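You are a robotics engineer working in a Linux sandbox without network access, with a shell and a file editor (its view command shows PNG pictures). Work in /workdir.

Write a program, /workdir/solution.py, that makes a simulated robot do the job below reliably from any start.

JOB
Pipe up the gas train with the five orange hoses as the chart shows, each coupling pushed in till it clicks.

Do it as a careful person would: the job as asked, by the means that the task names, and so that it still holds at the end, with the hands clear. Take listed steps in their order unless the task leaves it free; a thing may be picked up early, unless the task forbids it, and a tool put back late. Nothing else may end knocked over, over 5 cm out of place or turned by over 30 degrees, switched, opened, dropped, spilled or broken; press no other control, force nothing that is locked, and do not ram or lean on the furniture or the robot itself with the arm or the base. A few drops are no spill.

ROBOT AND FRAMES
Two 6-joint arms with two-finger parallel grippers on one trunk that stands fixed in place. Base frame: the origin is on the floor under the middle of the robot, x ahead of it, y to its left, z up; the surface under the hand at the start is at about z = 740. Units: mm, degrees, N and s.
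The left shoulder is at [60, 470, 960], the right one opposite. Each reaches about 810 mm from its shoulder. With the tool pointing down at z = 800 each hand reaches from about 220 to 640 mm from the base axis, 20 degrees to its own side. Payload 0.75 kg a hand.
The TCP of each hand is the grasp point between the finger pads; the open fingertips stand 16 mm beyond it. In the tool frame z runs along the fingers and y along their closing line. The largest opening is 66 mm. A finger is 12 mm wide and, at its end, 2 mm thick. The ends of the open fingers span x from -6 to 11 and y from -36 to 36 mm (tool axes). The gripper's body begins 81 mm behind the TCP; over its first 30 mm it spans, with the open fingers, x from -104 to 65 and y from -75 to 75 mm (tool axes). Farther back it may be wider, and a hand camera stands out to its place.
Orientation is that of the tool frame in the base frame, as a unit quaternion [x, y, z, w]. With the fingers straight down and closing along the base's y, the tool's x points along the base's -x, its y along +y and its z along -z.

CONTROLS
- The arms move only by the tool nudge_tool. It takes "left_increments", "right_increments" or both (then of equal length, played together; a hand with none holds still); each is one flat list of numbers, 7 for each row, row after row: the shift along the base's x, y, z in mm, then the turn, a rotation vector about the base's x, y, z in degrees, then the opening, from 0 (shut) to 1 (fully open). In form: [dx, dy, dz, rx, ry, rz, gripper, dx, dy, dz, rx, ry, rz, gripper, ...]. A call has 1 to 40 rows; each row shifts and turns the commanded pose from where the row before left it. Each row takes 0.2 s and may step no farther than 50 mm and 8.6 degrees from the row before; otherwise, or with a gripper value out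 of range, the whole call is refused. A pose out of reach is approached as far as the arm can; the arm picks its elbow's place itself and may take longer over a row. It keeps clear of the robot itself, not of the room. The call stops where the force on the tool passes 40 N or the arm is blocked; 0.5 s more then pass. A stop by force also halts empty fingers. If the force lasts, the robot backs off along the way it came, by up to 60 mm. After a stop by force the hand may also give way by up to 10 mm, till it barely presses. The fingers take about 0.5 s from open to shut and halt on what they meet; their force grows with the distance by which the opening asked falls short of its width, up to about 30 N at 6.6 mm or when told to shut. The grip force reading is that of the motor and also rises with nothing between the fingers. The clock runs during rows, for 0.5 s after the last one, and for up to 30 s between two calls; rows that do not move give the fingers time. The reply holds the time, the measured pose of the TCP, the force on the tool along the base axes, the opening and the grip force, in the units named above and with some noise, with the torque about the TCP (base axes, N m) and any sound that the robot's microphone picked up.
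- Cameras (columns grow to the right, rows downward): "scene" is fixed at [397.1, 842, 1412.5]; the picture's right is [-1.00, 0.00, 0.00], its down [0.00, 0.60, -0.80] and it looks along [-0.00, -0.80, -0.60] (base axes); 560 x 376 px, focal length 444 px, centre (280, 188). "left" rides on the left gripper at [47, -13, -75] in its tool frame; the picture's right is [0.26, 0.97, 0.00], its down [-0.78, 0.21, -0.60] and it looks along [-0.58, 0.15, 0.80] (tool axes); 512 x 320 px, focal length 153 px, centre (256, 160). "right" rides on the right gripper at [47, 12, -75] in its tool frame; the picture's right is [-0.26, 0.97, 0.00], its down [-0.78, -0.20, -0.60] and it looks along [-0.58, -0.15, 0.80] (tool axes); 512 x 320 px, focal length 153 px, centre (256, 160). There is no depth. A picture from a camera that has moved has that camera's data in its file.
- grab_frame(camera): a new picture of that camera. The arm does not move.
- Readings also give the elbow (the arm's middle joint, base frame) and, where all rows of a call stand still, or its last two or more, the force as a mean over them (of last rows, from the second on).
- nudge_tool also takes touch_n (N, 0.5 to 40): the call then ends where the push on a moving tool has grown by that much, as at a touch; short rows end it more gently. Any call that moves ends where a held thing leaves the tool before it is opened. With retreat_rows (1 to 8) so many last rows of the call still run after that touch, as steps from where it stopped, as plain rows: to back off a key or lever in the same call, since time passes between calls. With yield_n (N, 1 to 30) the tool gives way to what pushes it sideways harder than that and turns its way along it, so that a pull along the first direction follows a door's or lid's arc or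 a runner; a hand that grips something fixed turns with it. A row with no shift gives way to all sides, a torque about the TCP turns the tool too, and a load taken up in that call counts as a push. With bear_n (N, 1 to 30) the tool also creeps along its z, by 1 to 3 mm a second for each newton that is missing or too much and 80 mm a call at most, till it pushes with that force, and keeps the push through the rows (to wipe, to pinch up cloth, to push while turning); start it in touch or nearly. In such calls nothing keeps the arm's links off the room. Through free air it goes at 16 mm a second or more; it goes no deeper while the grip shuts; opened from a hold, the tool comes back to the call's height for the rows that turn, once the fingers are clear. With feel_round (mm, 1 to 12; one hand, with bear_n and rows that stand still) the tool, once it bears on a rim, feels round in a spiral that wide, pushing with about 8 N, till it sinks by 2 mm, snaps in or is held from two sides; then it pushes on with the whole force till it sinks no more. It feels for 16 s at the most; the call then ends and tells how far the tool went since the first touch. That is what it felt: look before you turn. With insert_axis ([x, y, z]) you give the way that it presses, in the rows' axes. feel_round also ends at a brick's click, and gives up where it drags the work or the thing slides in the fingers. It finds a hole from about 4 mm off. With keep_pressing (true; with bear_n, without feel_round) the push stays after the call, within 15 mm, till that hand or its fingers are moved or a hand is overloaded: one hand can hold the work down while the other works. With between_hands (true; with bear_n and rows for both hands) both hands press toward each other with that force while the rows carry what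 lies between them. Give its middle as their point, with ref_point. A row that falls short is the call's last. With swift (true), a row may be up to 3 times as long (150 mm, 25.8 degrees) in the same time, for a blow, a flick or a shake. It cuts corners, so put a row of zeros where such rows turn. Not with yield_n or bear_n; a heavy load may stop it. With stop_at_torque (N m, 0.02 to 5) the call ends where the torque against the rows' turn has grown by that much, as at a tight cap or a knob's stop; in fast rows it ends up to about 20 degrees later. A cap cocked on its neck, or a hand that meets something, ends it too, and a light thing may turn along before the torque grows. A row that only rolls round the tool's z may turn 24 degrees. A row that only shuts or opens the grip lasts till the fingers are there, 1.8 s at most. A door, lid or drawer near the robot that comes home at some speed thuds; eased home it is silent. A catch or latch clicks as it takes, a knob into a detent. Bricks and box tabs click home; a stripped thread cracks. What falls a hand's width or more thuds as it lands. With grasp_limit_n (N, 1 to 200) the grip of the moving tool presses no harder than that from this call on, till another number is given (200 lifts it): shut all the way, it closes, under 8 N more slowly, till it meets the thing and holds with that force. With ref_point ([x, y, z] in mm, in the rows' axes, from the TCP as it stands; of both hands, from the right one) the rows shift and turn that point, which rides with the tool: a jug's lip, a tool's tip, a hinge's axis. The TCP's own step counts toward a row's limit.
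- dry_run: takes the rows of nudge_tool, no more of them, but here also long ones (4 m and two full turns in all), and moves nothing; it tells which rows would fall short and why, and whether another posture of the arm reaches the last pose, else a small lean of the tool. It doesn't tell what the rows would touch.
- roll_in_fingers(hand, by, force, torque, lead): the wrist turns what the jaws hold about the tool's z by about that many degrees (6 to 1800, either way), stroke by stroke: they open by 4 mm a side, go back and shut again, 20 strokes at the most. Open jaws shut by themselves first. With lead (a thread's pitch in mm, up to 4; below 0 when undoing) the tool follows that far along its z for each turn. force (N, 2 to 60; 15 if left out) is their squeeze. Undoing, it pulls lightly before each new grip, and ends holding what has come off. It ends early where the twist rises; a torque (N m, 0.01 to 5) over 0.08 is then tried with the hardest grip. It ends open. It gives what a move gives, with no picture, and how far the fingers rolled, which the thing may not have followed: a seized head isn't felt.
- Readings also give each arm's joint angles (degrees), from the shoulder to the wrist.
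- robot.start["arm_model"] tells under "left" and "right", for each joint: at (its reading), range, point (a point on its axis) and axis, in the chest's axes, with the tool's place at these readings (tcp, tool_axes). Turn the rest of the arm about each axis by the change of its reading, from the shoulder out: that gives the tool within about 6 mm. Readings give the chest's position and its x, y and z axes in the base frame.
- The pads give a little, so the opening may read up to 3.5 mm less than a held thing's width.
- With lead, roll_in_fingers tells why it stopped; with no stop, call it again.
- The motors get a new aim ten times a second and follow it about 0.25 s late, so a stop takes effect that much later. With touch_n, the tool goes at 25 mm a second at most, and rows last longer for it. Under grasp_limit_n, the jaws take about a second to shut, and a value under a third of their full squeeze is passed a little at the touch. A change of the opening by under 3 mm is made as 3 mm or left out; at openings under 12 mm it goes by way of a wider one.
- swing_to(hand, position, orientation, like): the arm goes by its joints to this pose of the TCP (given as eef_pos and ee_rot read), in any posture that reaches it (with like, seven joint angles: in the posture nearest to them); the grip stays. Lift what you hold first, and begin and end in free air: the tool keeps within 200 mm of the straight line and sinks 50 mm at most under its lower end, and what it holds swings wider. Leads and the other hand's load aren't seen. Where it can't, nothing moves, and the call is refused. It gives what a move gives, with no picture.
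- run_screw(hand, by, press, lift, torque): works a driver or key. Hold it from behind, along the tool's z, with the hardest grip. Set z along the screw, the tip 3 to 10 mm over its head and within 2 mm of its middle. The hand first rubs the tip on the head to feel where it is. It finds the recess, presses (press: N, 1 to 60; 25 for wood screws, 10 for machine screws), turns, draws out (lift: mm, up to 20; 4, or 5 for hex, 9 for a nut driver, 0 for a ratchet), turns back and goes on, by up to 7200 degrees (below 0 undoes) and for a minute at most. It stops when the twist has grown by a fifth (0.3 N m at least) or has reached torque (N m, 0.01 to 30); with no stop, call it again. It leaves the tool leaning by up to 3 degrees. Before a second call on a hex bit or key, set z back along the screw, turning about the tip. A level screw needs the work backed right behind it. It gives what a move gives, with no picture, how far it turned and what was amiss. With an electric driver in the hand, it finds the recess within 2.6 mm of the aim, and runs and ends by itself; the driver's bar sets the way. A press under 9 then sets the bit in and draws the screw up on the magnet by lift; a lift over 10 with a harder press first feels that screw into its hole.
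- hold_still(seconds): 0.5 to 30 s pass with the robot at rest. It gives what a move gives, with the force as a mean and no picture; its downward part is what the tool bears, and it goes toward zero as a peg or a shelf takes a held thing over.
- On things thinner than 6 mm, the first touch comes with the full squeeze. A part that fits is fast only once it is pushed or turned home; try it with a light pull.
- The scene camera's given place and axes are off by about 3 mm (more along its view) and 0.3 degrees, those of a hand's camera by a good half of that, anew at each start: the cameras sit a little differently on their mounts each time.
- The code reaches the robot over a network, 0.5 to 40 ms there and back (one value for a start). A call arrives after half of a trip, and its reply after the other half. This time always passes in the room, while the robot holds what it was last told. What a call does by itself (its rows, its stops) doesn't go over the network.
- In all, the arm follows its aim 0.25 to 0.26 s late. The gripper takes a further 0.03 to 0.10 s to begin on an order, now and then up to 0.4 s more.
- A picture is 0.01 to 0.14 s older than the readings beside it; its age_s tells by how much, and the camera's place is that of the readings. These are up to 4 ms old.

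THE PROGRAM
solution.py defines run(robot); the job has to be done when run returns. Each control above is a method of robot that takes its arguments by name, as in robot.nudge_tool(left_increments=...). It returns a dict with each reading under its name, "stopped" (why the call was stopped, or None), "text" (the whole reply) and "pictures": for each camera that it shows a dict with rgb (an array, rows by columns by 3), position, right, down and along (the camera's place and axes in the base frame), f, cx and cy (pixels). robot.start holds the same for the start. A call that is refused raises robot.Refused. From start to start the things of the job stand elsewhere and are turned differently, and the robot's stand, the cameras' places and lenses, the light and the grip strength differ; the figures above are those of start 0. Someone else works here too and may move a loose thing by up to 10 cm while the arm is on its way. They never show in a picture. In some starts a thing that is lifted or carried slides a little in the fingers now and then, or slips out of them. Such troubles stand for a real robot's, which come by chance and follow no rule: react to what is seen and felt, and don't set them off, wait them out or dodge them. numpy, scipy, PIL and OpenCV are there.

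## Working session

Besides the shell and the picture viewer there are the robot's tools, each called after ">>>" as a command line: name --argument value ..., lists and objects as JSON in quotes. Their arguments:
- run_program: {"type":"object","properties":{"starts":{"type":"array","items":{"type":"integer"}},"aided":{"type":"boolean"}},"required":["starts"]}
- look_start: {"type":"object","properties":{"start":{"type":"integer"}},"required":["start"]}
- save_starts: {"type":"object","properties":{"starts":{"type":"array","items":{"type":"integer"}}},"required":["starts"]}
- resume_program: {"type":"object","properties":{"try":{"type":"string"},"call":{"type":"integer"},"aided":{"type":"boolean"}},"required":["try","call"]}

Start 0 reads:
time: 0.0
left_eef_pos: [358.9, 214.4, 1047.4]
left_ee_rot: [0.002, 1.0, 0.006, -0.008]
left_ft_force: [-1.9, 0.3, -0.6]
left_torque: [0.01, 0.02, 0.0]
left_grip_width: 66.0
left_finger_force: 0.1
left_joint angles: [40.5, 7.4, 0.0, 83.2, 0.0, 90.7, 40.3]
left_elbow: [134.0, 407.0, 1250.2]
right_eef_pos: [283.9, -45.5, 1060.4]
right_ee_rot: [-0.003, 1.0, -0.01, -0.006]
right_ft_force: [1.1, 0.8, 0.7]
right_torque: [-0.03, -0.02, 0.03]
right_grip_width: 66.0
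right_finger_force: 0.1
right_joint angles: [62.1, 27.4, 0.0, 50.9, 0.1, 103.1, 61.8]
right_elbow: [148.9, -300.8, 1198.9]
chest position: [-0.1, -0.1, 959.9]
chest axes: [[1.0, 0.0, 0.0], [0.0, 1.0, 0.0], [0.0, 0.0, 1.0]]
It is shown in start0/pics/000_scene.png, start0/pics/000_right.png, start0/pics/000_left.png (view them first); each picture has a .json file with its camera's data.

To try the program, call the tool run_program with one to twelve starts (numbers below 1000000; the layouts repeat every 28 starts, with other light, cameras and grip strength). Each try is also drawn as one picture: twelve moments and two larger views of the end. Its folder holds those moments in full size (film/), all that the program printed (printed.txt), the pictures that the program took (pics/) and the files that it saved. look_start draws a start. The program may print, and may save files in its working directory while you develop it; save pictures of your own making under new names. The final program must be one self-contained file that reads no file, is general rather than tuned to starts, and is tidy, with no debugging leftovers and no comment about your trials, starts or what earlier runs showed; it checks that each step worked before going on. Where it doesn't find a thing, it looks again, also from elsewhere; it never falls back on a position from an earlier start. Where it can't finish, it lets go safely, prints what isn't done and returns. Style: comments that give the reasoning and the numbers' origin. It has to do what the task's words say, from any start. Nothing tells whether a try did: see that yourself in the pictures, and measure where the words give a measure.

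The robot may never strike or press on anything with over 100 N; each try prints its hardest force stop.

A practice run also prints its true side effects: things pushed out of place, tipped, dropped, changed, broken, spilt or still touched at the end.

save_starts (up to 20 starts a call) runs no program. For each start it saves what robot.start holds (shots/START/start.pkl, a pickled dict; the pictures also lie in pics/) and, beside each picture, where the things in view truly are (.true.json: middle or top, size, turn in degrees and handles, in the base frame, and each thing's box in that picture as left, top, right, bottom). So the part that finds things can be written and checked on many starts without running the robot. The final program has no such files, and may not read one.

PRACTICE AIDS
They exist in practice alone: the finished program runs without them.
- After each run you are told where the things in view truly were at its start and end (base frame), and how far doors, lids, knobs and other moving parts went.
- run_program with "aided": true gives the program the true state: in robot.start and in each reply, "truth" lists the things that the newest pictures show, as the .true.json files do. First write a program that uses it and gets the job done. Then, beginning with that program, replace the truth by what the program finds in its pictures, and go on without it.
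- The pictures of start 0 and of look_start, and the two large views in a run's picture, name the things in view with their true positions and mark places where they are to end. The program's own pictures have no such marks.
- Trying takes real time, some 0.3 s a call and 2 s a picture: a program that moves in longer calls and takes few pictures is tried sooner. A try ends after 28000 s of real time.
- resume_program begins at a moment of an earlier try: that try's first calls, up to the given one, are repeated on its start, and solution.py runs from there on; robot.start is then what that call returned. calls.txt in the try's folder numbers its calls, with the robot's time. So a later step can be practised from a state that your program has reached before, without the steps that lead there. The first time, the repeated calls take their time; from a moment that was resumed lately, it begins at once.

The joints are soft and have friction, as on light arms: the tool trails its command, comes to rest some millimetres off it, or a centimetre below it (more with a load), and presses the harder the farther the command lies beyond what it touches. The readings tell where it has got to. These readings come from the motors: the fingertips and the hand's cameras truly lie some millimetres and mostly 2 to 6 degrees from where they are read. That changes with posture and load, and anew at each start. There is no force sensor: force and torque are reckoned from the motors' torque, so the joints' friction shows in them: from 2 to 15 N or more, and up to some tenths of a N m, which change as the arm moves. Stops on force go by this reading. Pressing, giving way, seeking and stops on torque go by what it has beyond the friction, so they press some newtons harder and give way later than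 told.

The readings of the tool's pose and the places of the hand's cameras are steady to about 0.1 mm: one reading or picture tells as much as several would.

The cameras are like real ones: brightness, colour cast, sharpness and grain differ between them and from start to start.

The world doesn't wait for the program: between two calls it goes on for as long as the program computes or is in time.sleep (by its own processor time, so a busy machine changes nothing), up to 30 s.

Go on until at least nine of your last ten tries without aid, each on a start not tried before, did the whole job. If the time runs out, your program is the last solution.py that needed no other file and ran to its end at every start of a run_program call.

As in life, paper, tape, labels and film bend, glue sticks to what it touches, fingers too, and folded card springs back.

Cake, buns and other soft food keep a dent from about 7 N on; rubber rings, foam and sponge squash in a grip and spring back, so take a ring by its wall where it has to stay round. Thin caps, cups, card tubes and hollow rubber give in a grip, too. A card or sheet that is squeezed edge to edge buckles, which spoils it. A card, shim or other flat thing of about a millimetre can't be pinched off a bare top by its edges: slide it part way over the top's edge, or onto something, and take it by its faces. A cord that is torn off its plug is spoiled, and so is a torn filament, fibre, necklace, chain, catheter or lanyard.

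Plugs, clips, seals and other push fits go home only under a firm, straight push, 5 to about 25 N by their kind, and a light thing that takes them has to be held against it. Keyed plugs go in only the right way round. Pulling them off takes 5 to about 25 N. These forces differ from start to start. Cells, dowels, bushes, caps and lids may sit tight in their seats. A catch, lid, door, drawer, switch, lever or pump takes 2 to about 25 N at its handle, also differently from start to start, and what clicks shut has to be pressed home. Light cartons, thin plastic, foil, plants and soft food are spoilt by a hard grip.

```bash
cd /workdir; ls -laR . | head -50; cat start0/pics/*.json; nproc; free -g; python3 -c "import numpy, scipy, cv2, PIL, sys; print(sys.version, numpy.__version__, scipy.__version__, cv2.__version__, PIL.__version__)"
```

```text
.:
total 16
drwxr-xr-x  4 agent agent 4096 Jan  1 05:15 .
drwxr-xr-x 22 root  root  4096 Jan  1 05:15 ..
drwxr-xr-x  2 agent agent 4096 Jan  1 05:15 pics
drwxr-xr-x  3 agent agent 4096 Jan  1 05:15 start0

./pics:
total 8
drwxr-xr-x 2 agent agent 4096 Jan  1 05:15 .
drwxr-xr-x 4 agent agent 4096 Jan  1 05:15 ..

./start0:
total 12
drwxr-xr-x 3 agent agent 4096 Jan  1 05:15 .
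drwxr-xr-x 4 agent agent 4096 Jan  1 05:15 ..
drwxr-xr-x 2 agent agent 4096 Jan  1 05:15 pics

./start0/pics:
total 892
drwxr-xr-x 2 agent agent   4096 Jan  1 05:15 .
drwxr-xr-x 3 agent agent   4096 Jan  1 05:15 ..
-rw-r--r-- 1 agent agent    195 Jan  1  1970 000_left.json
-rw-r--r-- 1 agent agent 268918 Jan  1  1970 000_left.png
-rw-r--r-- 1 agent agent    198 Jan  1  1970 000_right.json
-rw-r--r-- 1 agent agent 267444 Jan  1  1970 000_right.png
-rw-r--r-- 1 agent agent    193 Jan  1  1970 000_scene.json
-rw-r--r-- 1 agent agent 349422 Jan  1  1970 000_scene.png
{"position": [312.7, 200.6, 1123.3], "right": [-0.2518, 0.9677, 0.0168], "down": [0.7857, 0.1943, 0.5873], "along": [0.565, 0.1611, -0.8092], "f": 152.8, "cx": 256.0, "cy": 160.0, "age_s": 0.134}{"position": [237.9, -32.2, 1137.4], "right": [0.2507, 0.9678, -0.0217], "down": [0.7835, -0.1897, 0.5918], "along": [0.5686, -0.1654, -0.8059], "f": 152.8, "cx": 256.0, "cy": 160.0, "age_s": 0.119}{"position": [397.1, 842.0, 1412.5], "right": [-1.0, 0.0032, 0.0], "down": [0.0019, 0.6028, -0.7979], "along": [-0.0026, -0.7979, -0.6028], "f": 444.3, "cx": 280.0, "cy": 188.0, "age_s": 0.117}2
               total        used        free      shared  buff/cache   available
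Mem:               3           0           3           0           0           3
Swap:              0           0           0
3.13.15 (main, Aug  5 2026, 12:25:43) [GCC 15.3.0] 2.3.5 1.16.1 4.12.0 12.3.0
```

View /workdir/start0/pics/000_scene.png

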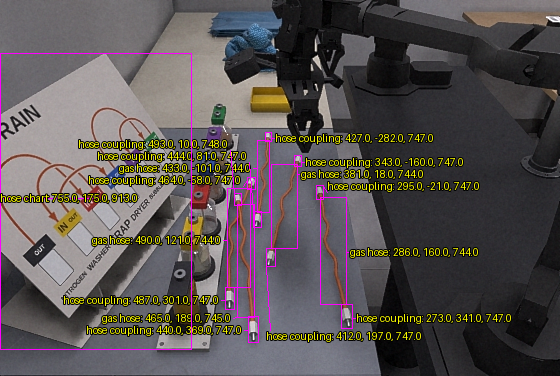

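View /workdir/start0/pics/000_right.png

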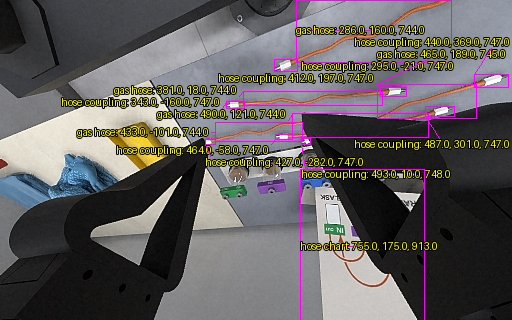

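View /workdir/start0/pics/000_left.png

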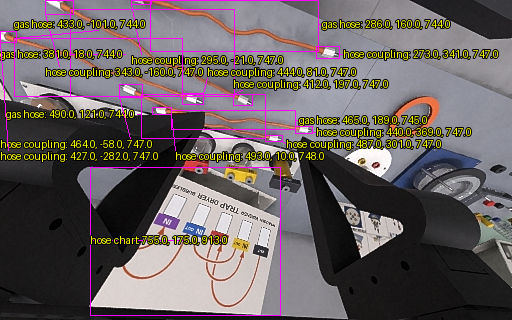

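>>> save_starts --starts '[0,1,2,3,4,5,6,7,8,9,10,11,12,13]'

```text
shots/0: start.pkl, pics/000_scene.true.json, pics/000_right.true.json, pics/000_left.true.json
shots/1: start.pkl, pics/000_scene.true.json, pics/000_right.true.json, pics/000_left.true.json
shots/2: start.pkl, pics/000_scene.true.json, pics/000_right.true.json, pics/000_left.true.json
shots/3: start.pkl, pics/000_scene.true.json, pics/000_right.true.json, pics/000_left.true.json
shots/4: start.pkl, pics/000_scene.true.json, pics/000_right.true.json, pics/000_left.true.json
shots/5: start.pkl, pics/000_scene.true.json, pics/000_right.true.json, pics/000_left.true.json
shots/6: start.pkl, pics/000_scene.true.json, pics/000_right.true.json, pics/000_left.true.json
shots/7: start.pkl, pics/000_scene.true.json, pics/000_right.true.json, pics/000_left.true.json
shots/8: start.pkl, pics/000_scene.true.json, pics/000_right.true.json, pics/000_left.true.json
shots/9: start.pkl, pics/000_scene.true.json, pics/000_right.true.json, pics/000_left.true.json
shots/10: start.pkl, pics/000_scene.true.json, pics/000_right.true.json, pics/000_left.true.json
shots/11: start.pkl, pics/000_scene.true.json, pics/000_right.true.json, pics/000_left.true.json
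shots/12: start.pkl, pics/000_scene.true.json, pics/000_right.true.json, pics/000_left.true.json
shots/13: start.pkl, pics/000_scene.true.json, pics/000_right.true.json, pics/000_left.true.json
```

```bash
cd /workdir; ls -la shots/0 shots/0/pics; cat shots/0/pics/000_scene.true.json; echo; python3 -c "
import pickle
s=pickle.load(open('shots/0/start.pkl','rb'))
for k,v in s.items():
    if k!='pictures': print(k, ':', v)
    else:
        for c,p in v.items(): print(c,{kk:(vv if kk!='rgb' else vv.shape) for kk,vv in p.items()})
"
```

```text
shots/0:
total 1596
drwxr-xr-x  3 agent agent    4096 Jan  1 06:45 .
drwxr-xr-x 16 agent agent    4096 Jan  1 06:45 ..
drwxr-xr-x  2 agent agent    4096 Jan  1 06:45 pics
-rw-r--r--  1 agent agent 1619359 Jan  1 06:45 start.pkl

shots/0/pics:
total 888
drwxr-xr-x 2 agent agent   4096 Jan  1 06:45 .
drwxr-xr-x 3 agent agent   4096 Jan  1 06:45 ..
-rw-r--r-- 1 agent agent    195 Jan  1  1970 000_left.json
-rw-r--r-- 1 agent agent 258621 Jan  1  1970 000_left.png
-rw-r--r-- 1 agent agent   2915 Jan  1  1970 000_left.true.json
-rw-r--r-- 1 agent agent    198 Jan  1  1970 000_right.json
-rw-r--r-- 1 agent agent 260989 Jan  1  1970 000_right.png
-rw-r--r-- 1 agent agent   2878 Jan  1  1970 000_right.true.json
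-rw-r--r-- 1 agent agent    193 Jan  1  1970 000_scene.json
-rw-r--r-- 1 agent agent 349717 Jan  1  1970 000_scene.png
-rw-r--r-- 1 agent agent   2944 Jan  1  1970 000_scene.true.json
{"time_s": 0.0, "things": [{"name": "gas hose", "centre": [286.0, 160.0, 744.0], "corners": [[275.0, 320.0, 747.0], [294.0, 0.0, 747.0], [294.0, 0.0, 747.0], [275.0, 320.0, 747.0]], "top_z": 747.0, "box": [320, 197, 346, 304]}, {"name": "hose coupling", "centre": [273.0, 341.0, 747.0], "size": [16.0, 14.0, 47.0], "yaw": 3.0, "tilt": 90, "foot_top_z": [740.0, 754.0], "box": [341, 304, 352, 328]}, {"name": "hose coupling", "centre": [295.0, -21.0, 747.0], "size": [16.0, 14.0, 47.0], "yaw": -177.0, "tilt": 90, "foot_top_z": [740.0, 754.0], "box": [316, 185, 323, 199]}, {"name": "gas hose", "centre": [381.0, 18.0, 744.0], "corners": [[348.0, -139.0, 747.0], [348.0, -139.0, 747.0], [409.0, 176.0, 747.0], [409.0, 176.0, 747.0]], "top_z": 747.0, "box": [271, 164, 297, 248]}, {"name": "hose coupling", "centre": [412.0, 197.0, 747.0], "size": [16.0, 14.0, 47.0], "yaw": -10.0, "tilt": 90, "foot_top_z": [740.0, 754.0], "box": [266, 248, 275, 266]}, {"name": "hose coupling", "centre": [343.0, -160.0, 747.0], "size": [16.0, 14.0, 47.0], "yaw": 168.0, "tilt": 90, "foot_top_z": [740.0, 754.0], "box": [294, 155, 301, 166]}, {"name": "gas hose", "centre": [490.0, 121.0, 744.0], "corners": [[469.0, -37.0, 747.0], [469.0, -37.0, 747.0], [489.0, 280.0, 747.0], [489.0, 280.0, 747.0]], "top_z": 747.0, "box": [227, 188, 250, 287]}, {"name": "hose coupling", "centre": [487.0, 301.0, 747.0], "size": [16.0, 14.0, 47.0], "yaw": 5.0, "tilt": 90, "foot_top_z": [740.0, 754.0], "box": [225, 287, 234, 309]}, {"name": "hose coupling", "centre": [464.0, -58.0, 747.0], "size": [16.0, 14.0, 47.0], "yaw": 169.0, "tilt": 90, "foot_top_z":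 [740.0, 754.0], "box": [247, 177, 255, 189]}, {"name": "gas hose", "centre": [433.0, -101.0, 744.0], "corners": [[427.0, -261.0, 747.0], [427.0, -261.0, 747.0], [442.0, 59.0, 747.0], [442.0, 59.0, 747.0]], "top_z": 747.0, "box": [257, 140, 269, 212]}, {"name": "hose coupling", "centre": [444.0, 81.0, 747.0], "size": [16.0, 14.0, 47.0], "yaw": -5.0, "tilt": 90, "foot_top_z": [740.0, 754.0], "box": [253, 211, 261, 227]}, {"name": "hose coupling", "centre": [427.0, -282.0, 747.0], "size": [16.0, 14.0, 47.0], "yaw": 180.0, "tilt": 90, "foot_top_z": [740.0, 754.0], "box": [265, 132, 271, 141]}, {"name": "gas hose", "centre": [465.0, 189.0, 745.0], "corners": [[442.0, 347.0, 747.0], [489.0, 31.0, 749.0], [489.0, 31.0, 749.0], [442.0, 347.0, 747.0]], "top_z": 750.0, "box": [237, 204, 254, 317]}, {"name": "hose coupling", "centre": [440.0, 369.0, 747.0], "size": [16.0, 14.0, 47.0], "yaw": 6.0, "tilt": 90, "foot_top_z": [740.0, 754.0], "box": [248, 316, 258, 342]}, {"name": "hose coupling", "centre": [493.0, 10.0, 748.0], "size": [16.0, 14.0, 47.0], "yaw": -169.0, "tilt": 87, "foot_top_z": [739.0, 756.0], "box": [234, 193, 241, 205]}, {"name": "hose chart", "centre": [755.0, 175.0, 913.0], "size": [420.0, 193.0, 345.0], "yaw": -107.0, "tilt": 0, "foot_top_z": [740.0, 1085.0], "box": [0, 53, 191, 349]}]}
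stopped : None
text : time: 0.0
left_eef_pos: [358.9, 214.4, 1047.4]
left_ee_rot: [0.002, 1.0, 0.006, -0.008]
left_ft_force: [-1.9, 0.3, -0.6]
left_torque: [0.01, 0.02, 0.0]
left_grip_width: 66.0
left_finger_force: 0.1
left_joint angles: [40.5, 7.4, 0.0, 83.2, 0.0, 90.7, 40.3]
left_elbow: [134.0, 407.0, 1250.2]
right_eef_pos: [283.9, -45.5, 1060.4]
right_ee_rot: [-0.003, 1.0, -0.01, -0.006]
right_ft_force: [1.1, 0.8, 0.7]
right_torque: [-0.03, -0.02, 0.03]
right_grip_width: 66.0
right_finger_force: 0.1
right_joint angles: [62.1, 27.4, 0.0, 50.9, 0.1, 103.1, 61.8]
right_elbow: [148.9, -300.8, 1198.9]
chest position: [-0.1, -0.1, 959.9]
chest axes: [[1.0, 0.0, 0.0], [0.0, 1.0, 0.0], [0.0, 0.0, 1.0]]
time : 0.0
left_eef_pos : [358.9, 214.4, 1047.4]
left_ee_rot : [0.002, 1.0, 0.006, -0.008]
left_ft_force : [-1.9, 0.3, -0.6]
left_torque : [0.01, 0.02, 0.0]
left_grip_width : 66.0
left_finger_force : 0.1
left_joint angles : [40.5, 7.4, 0.0, 83.2, 0.0, 90.7, 40.3]
left_elbow : [134.0, 407.0, 1250.2]
right_eef_pos : [283.9, -45.5, 1060.4]
right_ee_rot : [-0.003, 1.0, -0.01, -0.006]
right_ft_force : [1.1, 0.8, 0.7]
right_torque : [-0.03, -0.02, 0.03]
right_grip_width : 66.0
right_finger_force : 0.1
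right_joint angles : [62.1, 27.4, 0.0, 50.9, 0.1, 103.1, 61.8]
right_elbow : [148.9, -300.8, 1198.9]
chest position : [-0.1, -0.1, 959.9]
chest axes : [[1.0, 0.0, 0.0], [0.0, 1.0, 0.0], [0.0, 0.0, 1.0]]
scene {'position': array([ 397.1,  842. , 1412.5]), 'right': array([-1.    ,  0.0032,  0.    ]), 'down': array([ 0.0019,  0.6028, -0.7979]), 'along': array([-0.0026, -0.7979, -0.6028]), 'f': 444.3, 'cx': 280.0, 'cy': 188.0, 'age_s': 0.117, 'rgb': (376, 560, 3)}
right {'position': array([ 237.9,  -32.2, 1137.4]), 'right': array([ 0.2507,  0.9678, -0.0217]), 'down': array([ 0.7835, -0.1897,  0.5918]), 'along': array([ 0.5686, -0.1654, -0.8059]), 'f': 152.8, 'cx': 256.0, 'cy': 160.0, 'age_s': 0.119, 'rgb': (320, 512, 3)}
left {'position': array([ 312.7,  200.6, 1123.3]), 'right': array([-0.2518,  0.9677,  0.0168]), 'down': array([0.7857, 0.1943, 0.5873]), 'along': array([ 0.565 ,  0.1611, -0.8092]), 'f': 152.8, 'cx': 256.0, 'cy': 160.0, 'age_s': 0.134, 'rgb': (320, 512, 3)}
arm_model : {'left': {'at': [40.52, 7.35, 0.0, 83.19, 0.04, 90.66, 40.3], 'range': [[-175.0, 175.0], [-104.0, 70.0], [0.0, 0.0], [2.0, 178.0], [-175.0, 175.0], [-105.0, 126.0], [-175.0, 175.0]], 'point': [[60.0, 470.0, -48.0], [60.0, 470.0, 0.0], [60.0, 470.0, 0.0], [134.1, 406.7, 289.9], [286.1, 276.7, 288.0], [362.1, 211.8, 287.1], [360.4, 213.1, 182.4]], 'axis': [[0.0, 0.0, -1.0], [0.6497, 0.7602, 0.0], [0.0, 0.0, 0.0], [0.6497, 0.7602, 0.0], [-0.7601, 0.6497, 0.0095], [0.6497, 0.7602, -0.0008], [0.0165, -0.0131, 0.9998]], 'slides': [False, False, False, False, False, False, False], 'tcp': [358.9, 214.4, 87.4], 'tool_axes': [[-0.9999, 0.003, 0.0157], [0.0032, 0.9999, 0.013], [-0.0157, 0.0131, -0.9998]]}, 'right': {'at': [62.15, 27.38, 0.0, 50.86, 0.1, 103.09, 61.77], 'range': [[-175.0, 175.0], [-104.0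, 70.0], [0.0, 0.0], [2.0, 178.0], [-175.0, 175.0], [-105.0, 126.0], [-175.0, 175.0]], 'point': [[60.0, -470.0, -48.0], [60.0, -470.0, 0.0], [60.0, -470.0, 0.0], [149.2, -301.2, 239.0], [240.6, -128.1, 279.8], [286.4, -41.6, 300.1], [285.1, -43.6, 195.4]], 'axis': [[0.0, 0.0, 1.0], [-0.8842, 0.4672, 0.0], [0.0, 0.0, 0.0], [-0.8842, 0.4672, 0.0], [0.4574, 0.8656, 0.2038], [-0.8843, 0.4669, 0.0016], [-0.0123, -0.0198, -0.9997]], 'slides': [False, False, False, False, False, False, False], 'tcp': [284.0, -45.5, 100.4], 'tool_axes': [[-0.9999, -0.0061, 0.0116], [-0.0063, 0.9998, -0.0197], [-0.0115, -0.0198, -0.9997]]}}
```

>>> save_starts --starts '[14,15,16,17,18,19,20,21,22,23,24,25,26,27]'

```text
shots/14: start.pkl, pics/000_scene.true.json, pics/000_right.true.json, pics/000_left.true.json
shots/15: start.pkl, pics/000_scene.true.json, pics/000_right.true.json, pics/000_left.true.json
shots/16: start.pkl, pics/000_scene.true.json, pics/000_right.true.json, pics/000_left.true.json
shots/17: start.pkl, pics/000_scene.true.json, pics/000_right.true.json, pics/000_left.true.json
shots/18: start.pkl, pics/000_scene.true.json, pics/000_right.true.json, pics/000_left.true.json
shots/19: start.pkl, pics/000_scene.true.json, pics/000_right.true.json, pics/000_left.true.json
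shots/20: start.pkl, pics/000_scene.true.json, pics/000_right.true.json, pics/000_left.true.json
shots/21: start.pkl, pics/000_scene.true.json, pics/000_right.true.json, pics/000_left.true.json
shots/22: start.pkl, pics/000_scene.true.json, pics/000_right.true.json, pics/000_left.true.json
shots/23: start.pkl, pics/000_scene.true.json, pics/000_right.true.json, pics/000_left.true.json
shots/24: start.pkl, pics/000_scene.true.json, pics/000_right.true.json, pics/000_left.true.json
shots/25: start.pkl, pics/000_scene.true.json, pics/000_right.true.json, pics/000_left.true.json
shots/26: start.pkl, pics/000_scene.true.json, pics/000_right.true.json, pics/000_left.true.json
shots/27: start.pkl, pics/000_scene.true.json, pics/000_right.true.json, pics/000_left.true.json
```

```bash
cd /workdir; mkdir -p tmp; cat > tmp/up.py <<'E'
import sys
from PIL import Image
f,o=sys.argv[1:3]; s=float(sys.argv[3]) if len(sys.argv)>3 else 3
im=Image.open(f).convert('RGB')
if len(sys.argv)>4: im=im.crop(tuple(map(int,sys.argv[4].split(','))))
im.resize((int(im.width*s),int(im.height*s)),Image.LANCZOS).save(o)
E
python3 tmp/up.py shots/0/pics/000_scene.png tmp/a.png 3; python3 tmp/up.py shots/0/pics/000_left.png tmp/b.png 3; python3 tmp/up.py shots/0/pics/000_right.png tmp/c.png 3
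```

```text
(no output)
```

View /workdir/tmp/a.png

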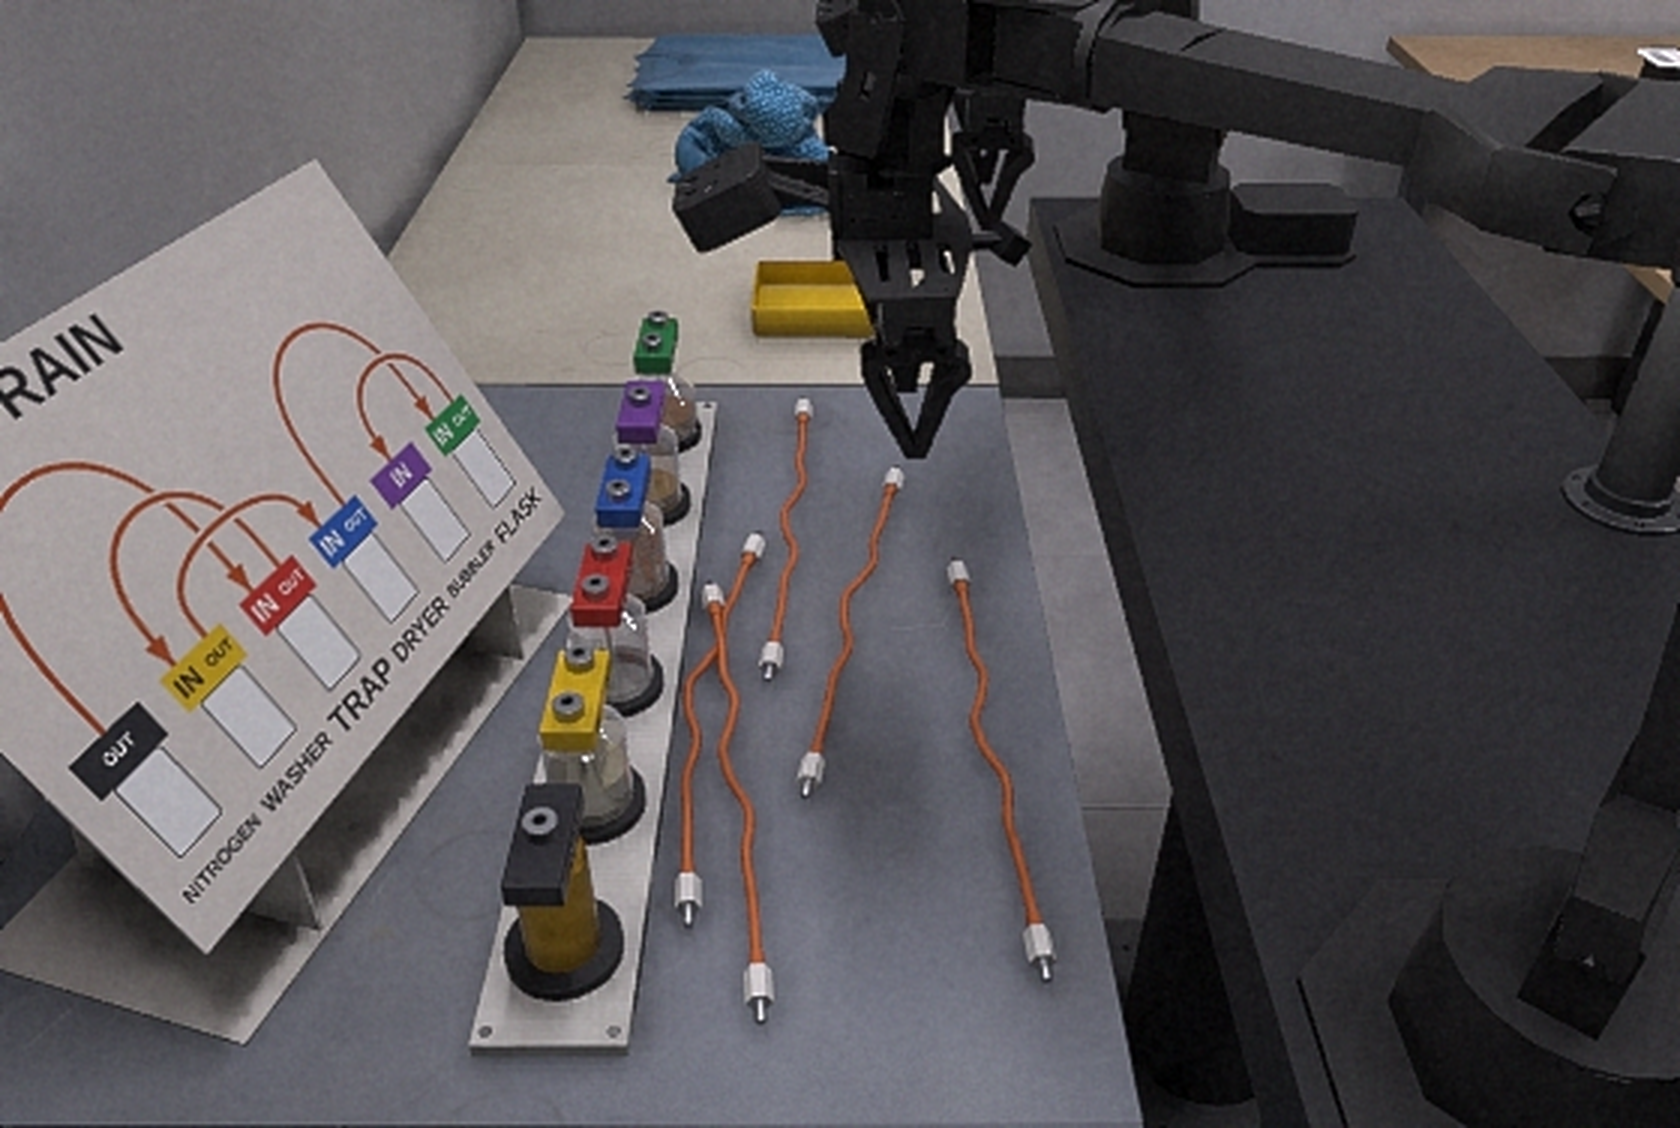

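View /workdir/tmp/b.png

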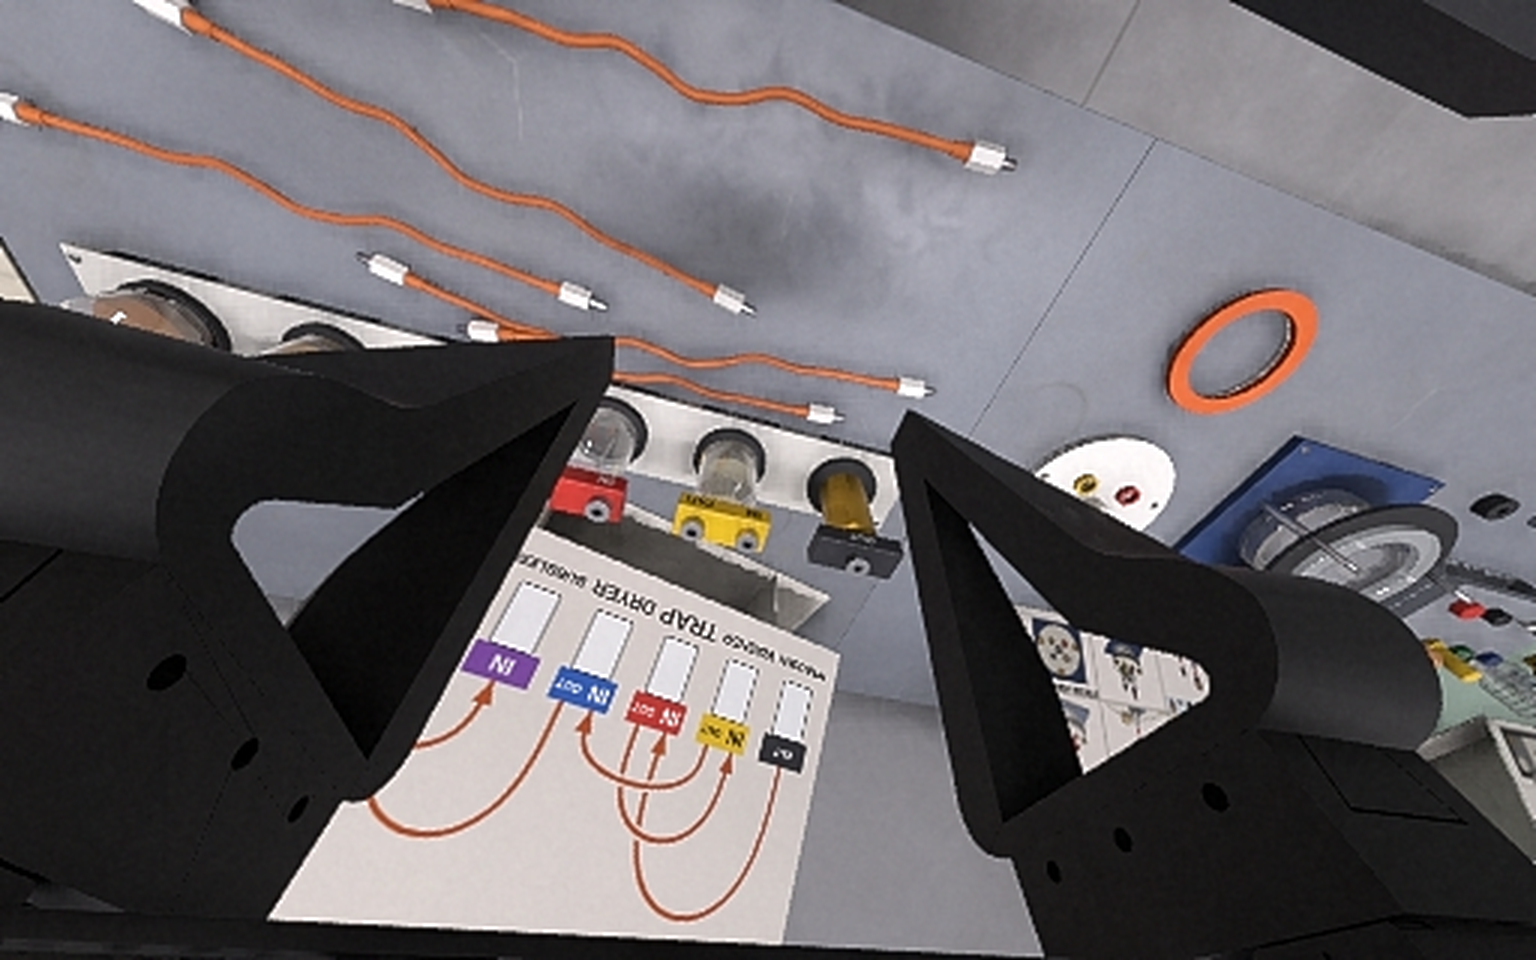

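```bash
cd /workdir; cat > tmp/mont.py <<'E'
import sys
from PIL import Image, ImageDraw
def mont(files,out,cols,s=1.0,labels=None):
    ims=[Image.open(f).convert('RGB') for f in files]
    w,h=int(ims[0].width*s),int(ims[0].height*s)
    rows=(len(ims)+cols-1)//cols
    M=Image.new('RGB',(w*cols,h*rows))
    for i,im in enumerate(ims):
        im=im.resize((w,h),Image.LANCZOS)
        ImageDraw.Draw(im).text((3,3),labels[i] if labels else files[i][-28:],fill=(255,255,0))
        M.paste(im,((i%cols)*w,(i//cols)*h))
    M.save(out)
if __name__=='__main__':
    mont(sys.argv[4:],sys.argv[1],int(sys.argv[2]),float(sys.argv[3]))
E
python3 tmp/mont.py tmp/a.png 3 1 $(for i in 1 2 3 4 5 6 7 8 9; do echo shots/$i/pics/000_scene.png; done)
python3 tmp/mont.py tmp/b.png 3 1 $(for i in 10 11 12 13 14 15 16 17 18; do echo shots/$i/pics/000_scene.png; done)
python3 tmp/mont.py tmp/c.png 3 1 $(for i in 19 20 21 22 23 24 25 26 27; do echo shots/$i/pics/000_scene.png; done)
```

```text
(no output)
```

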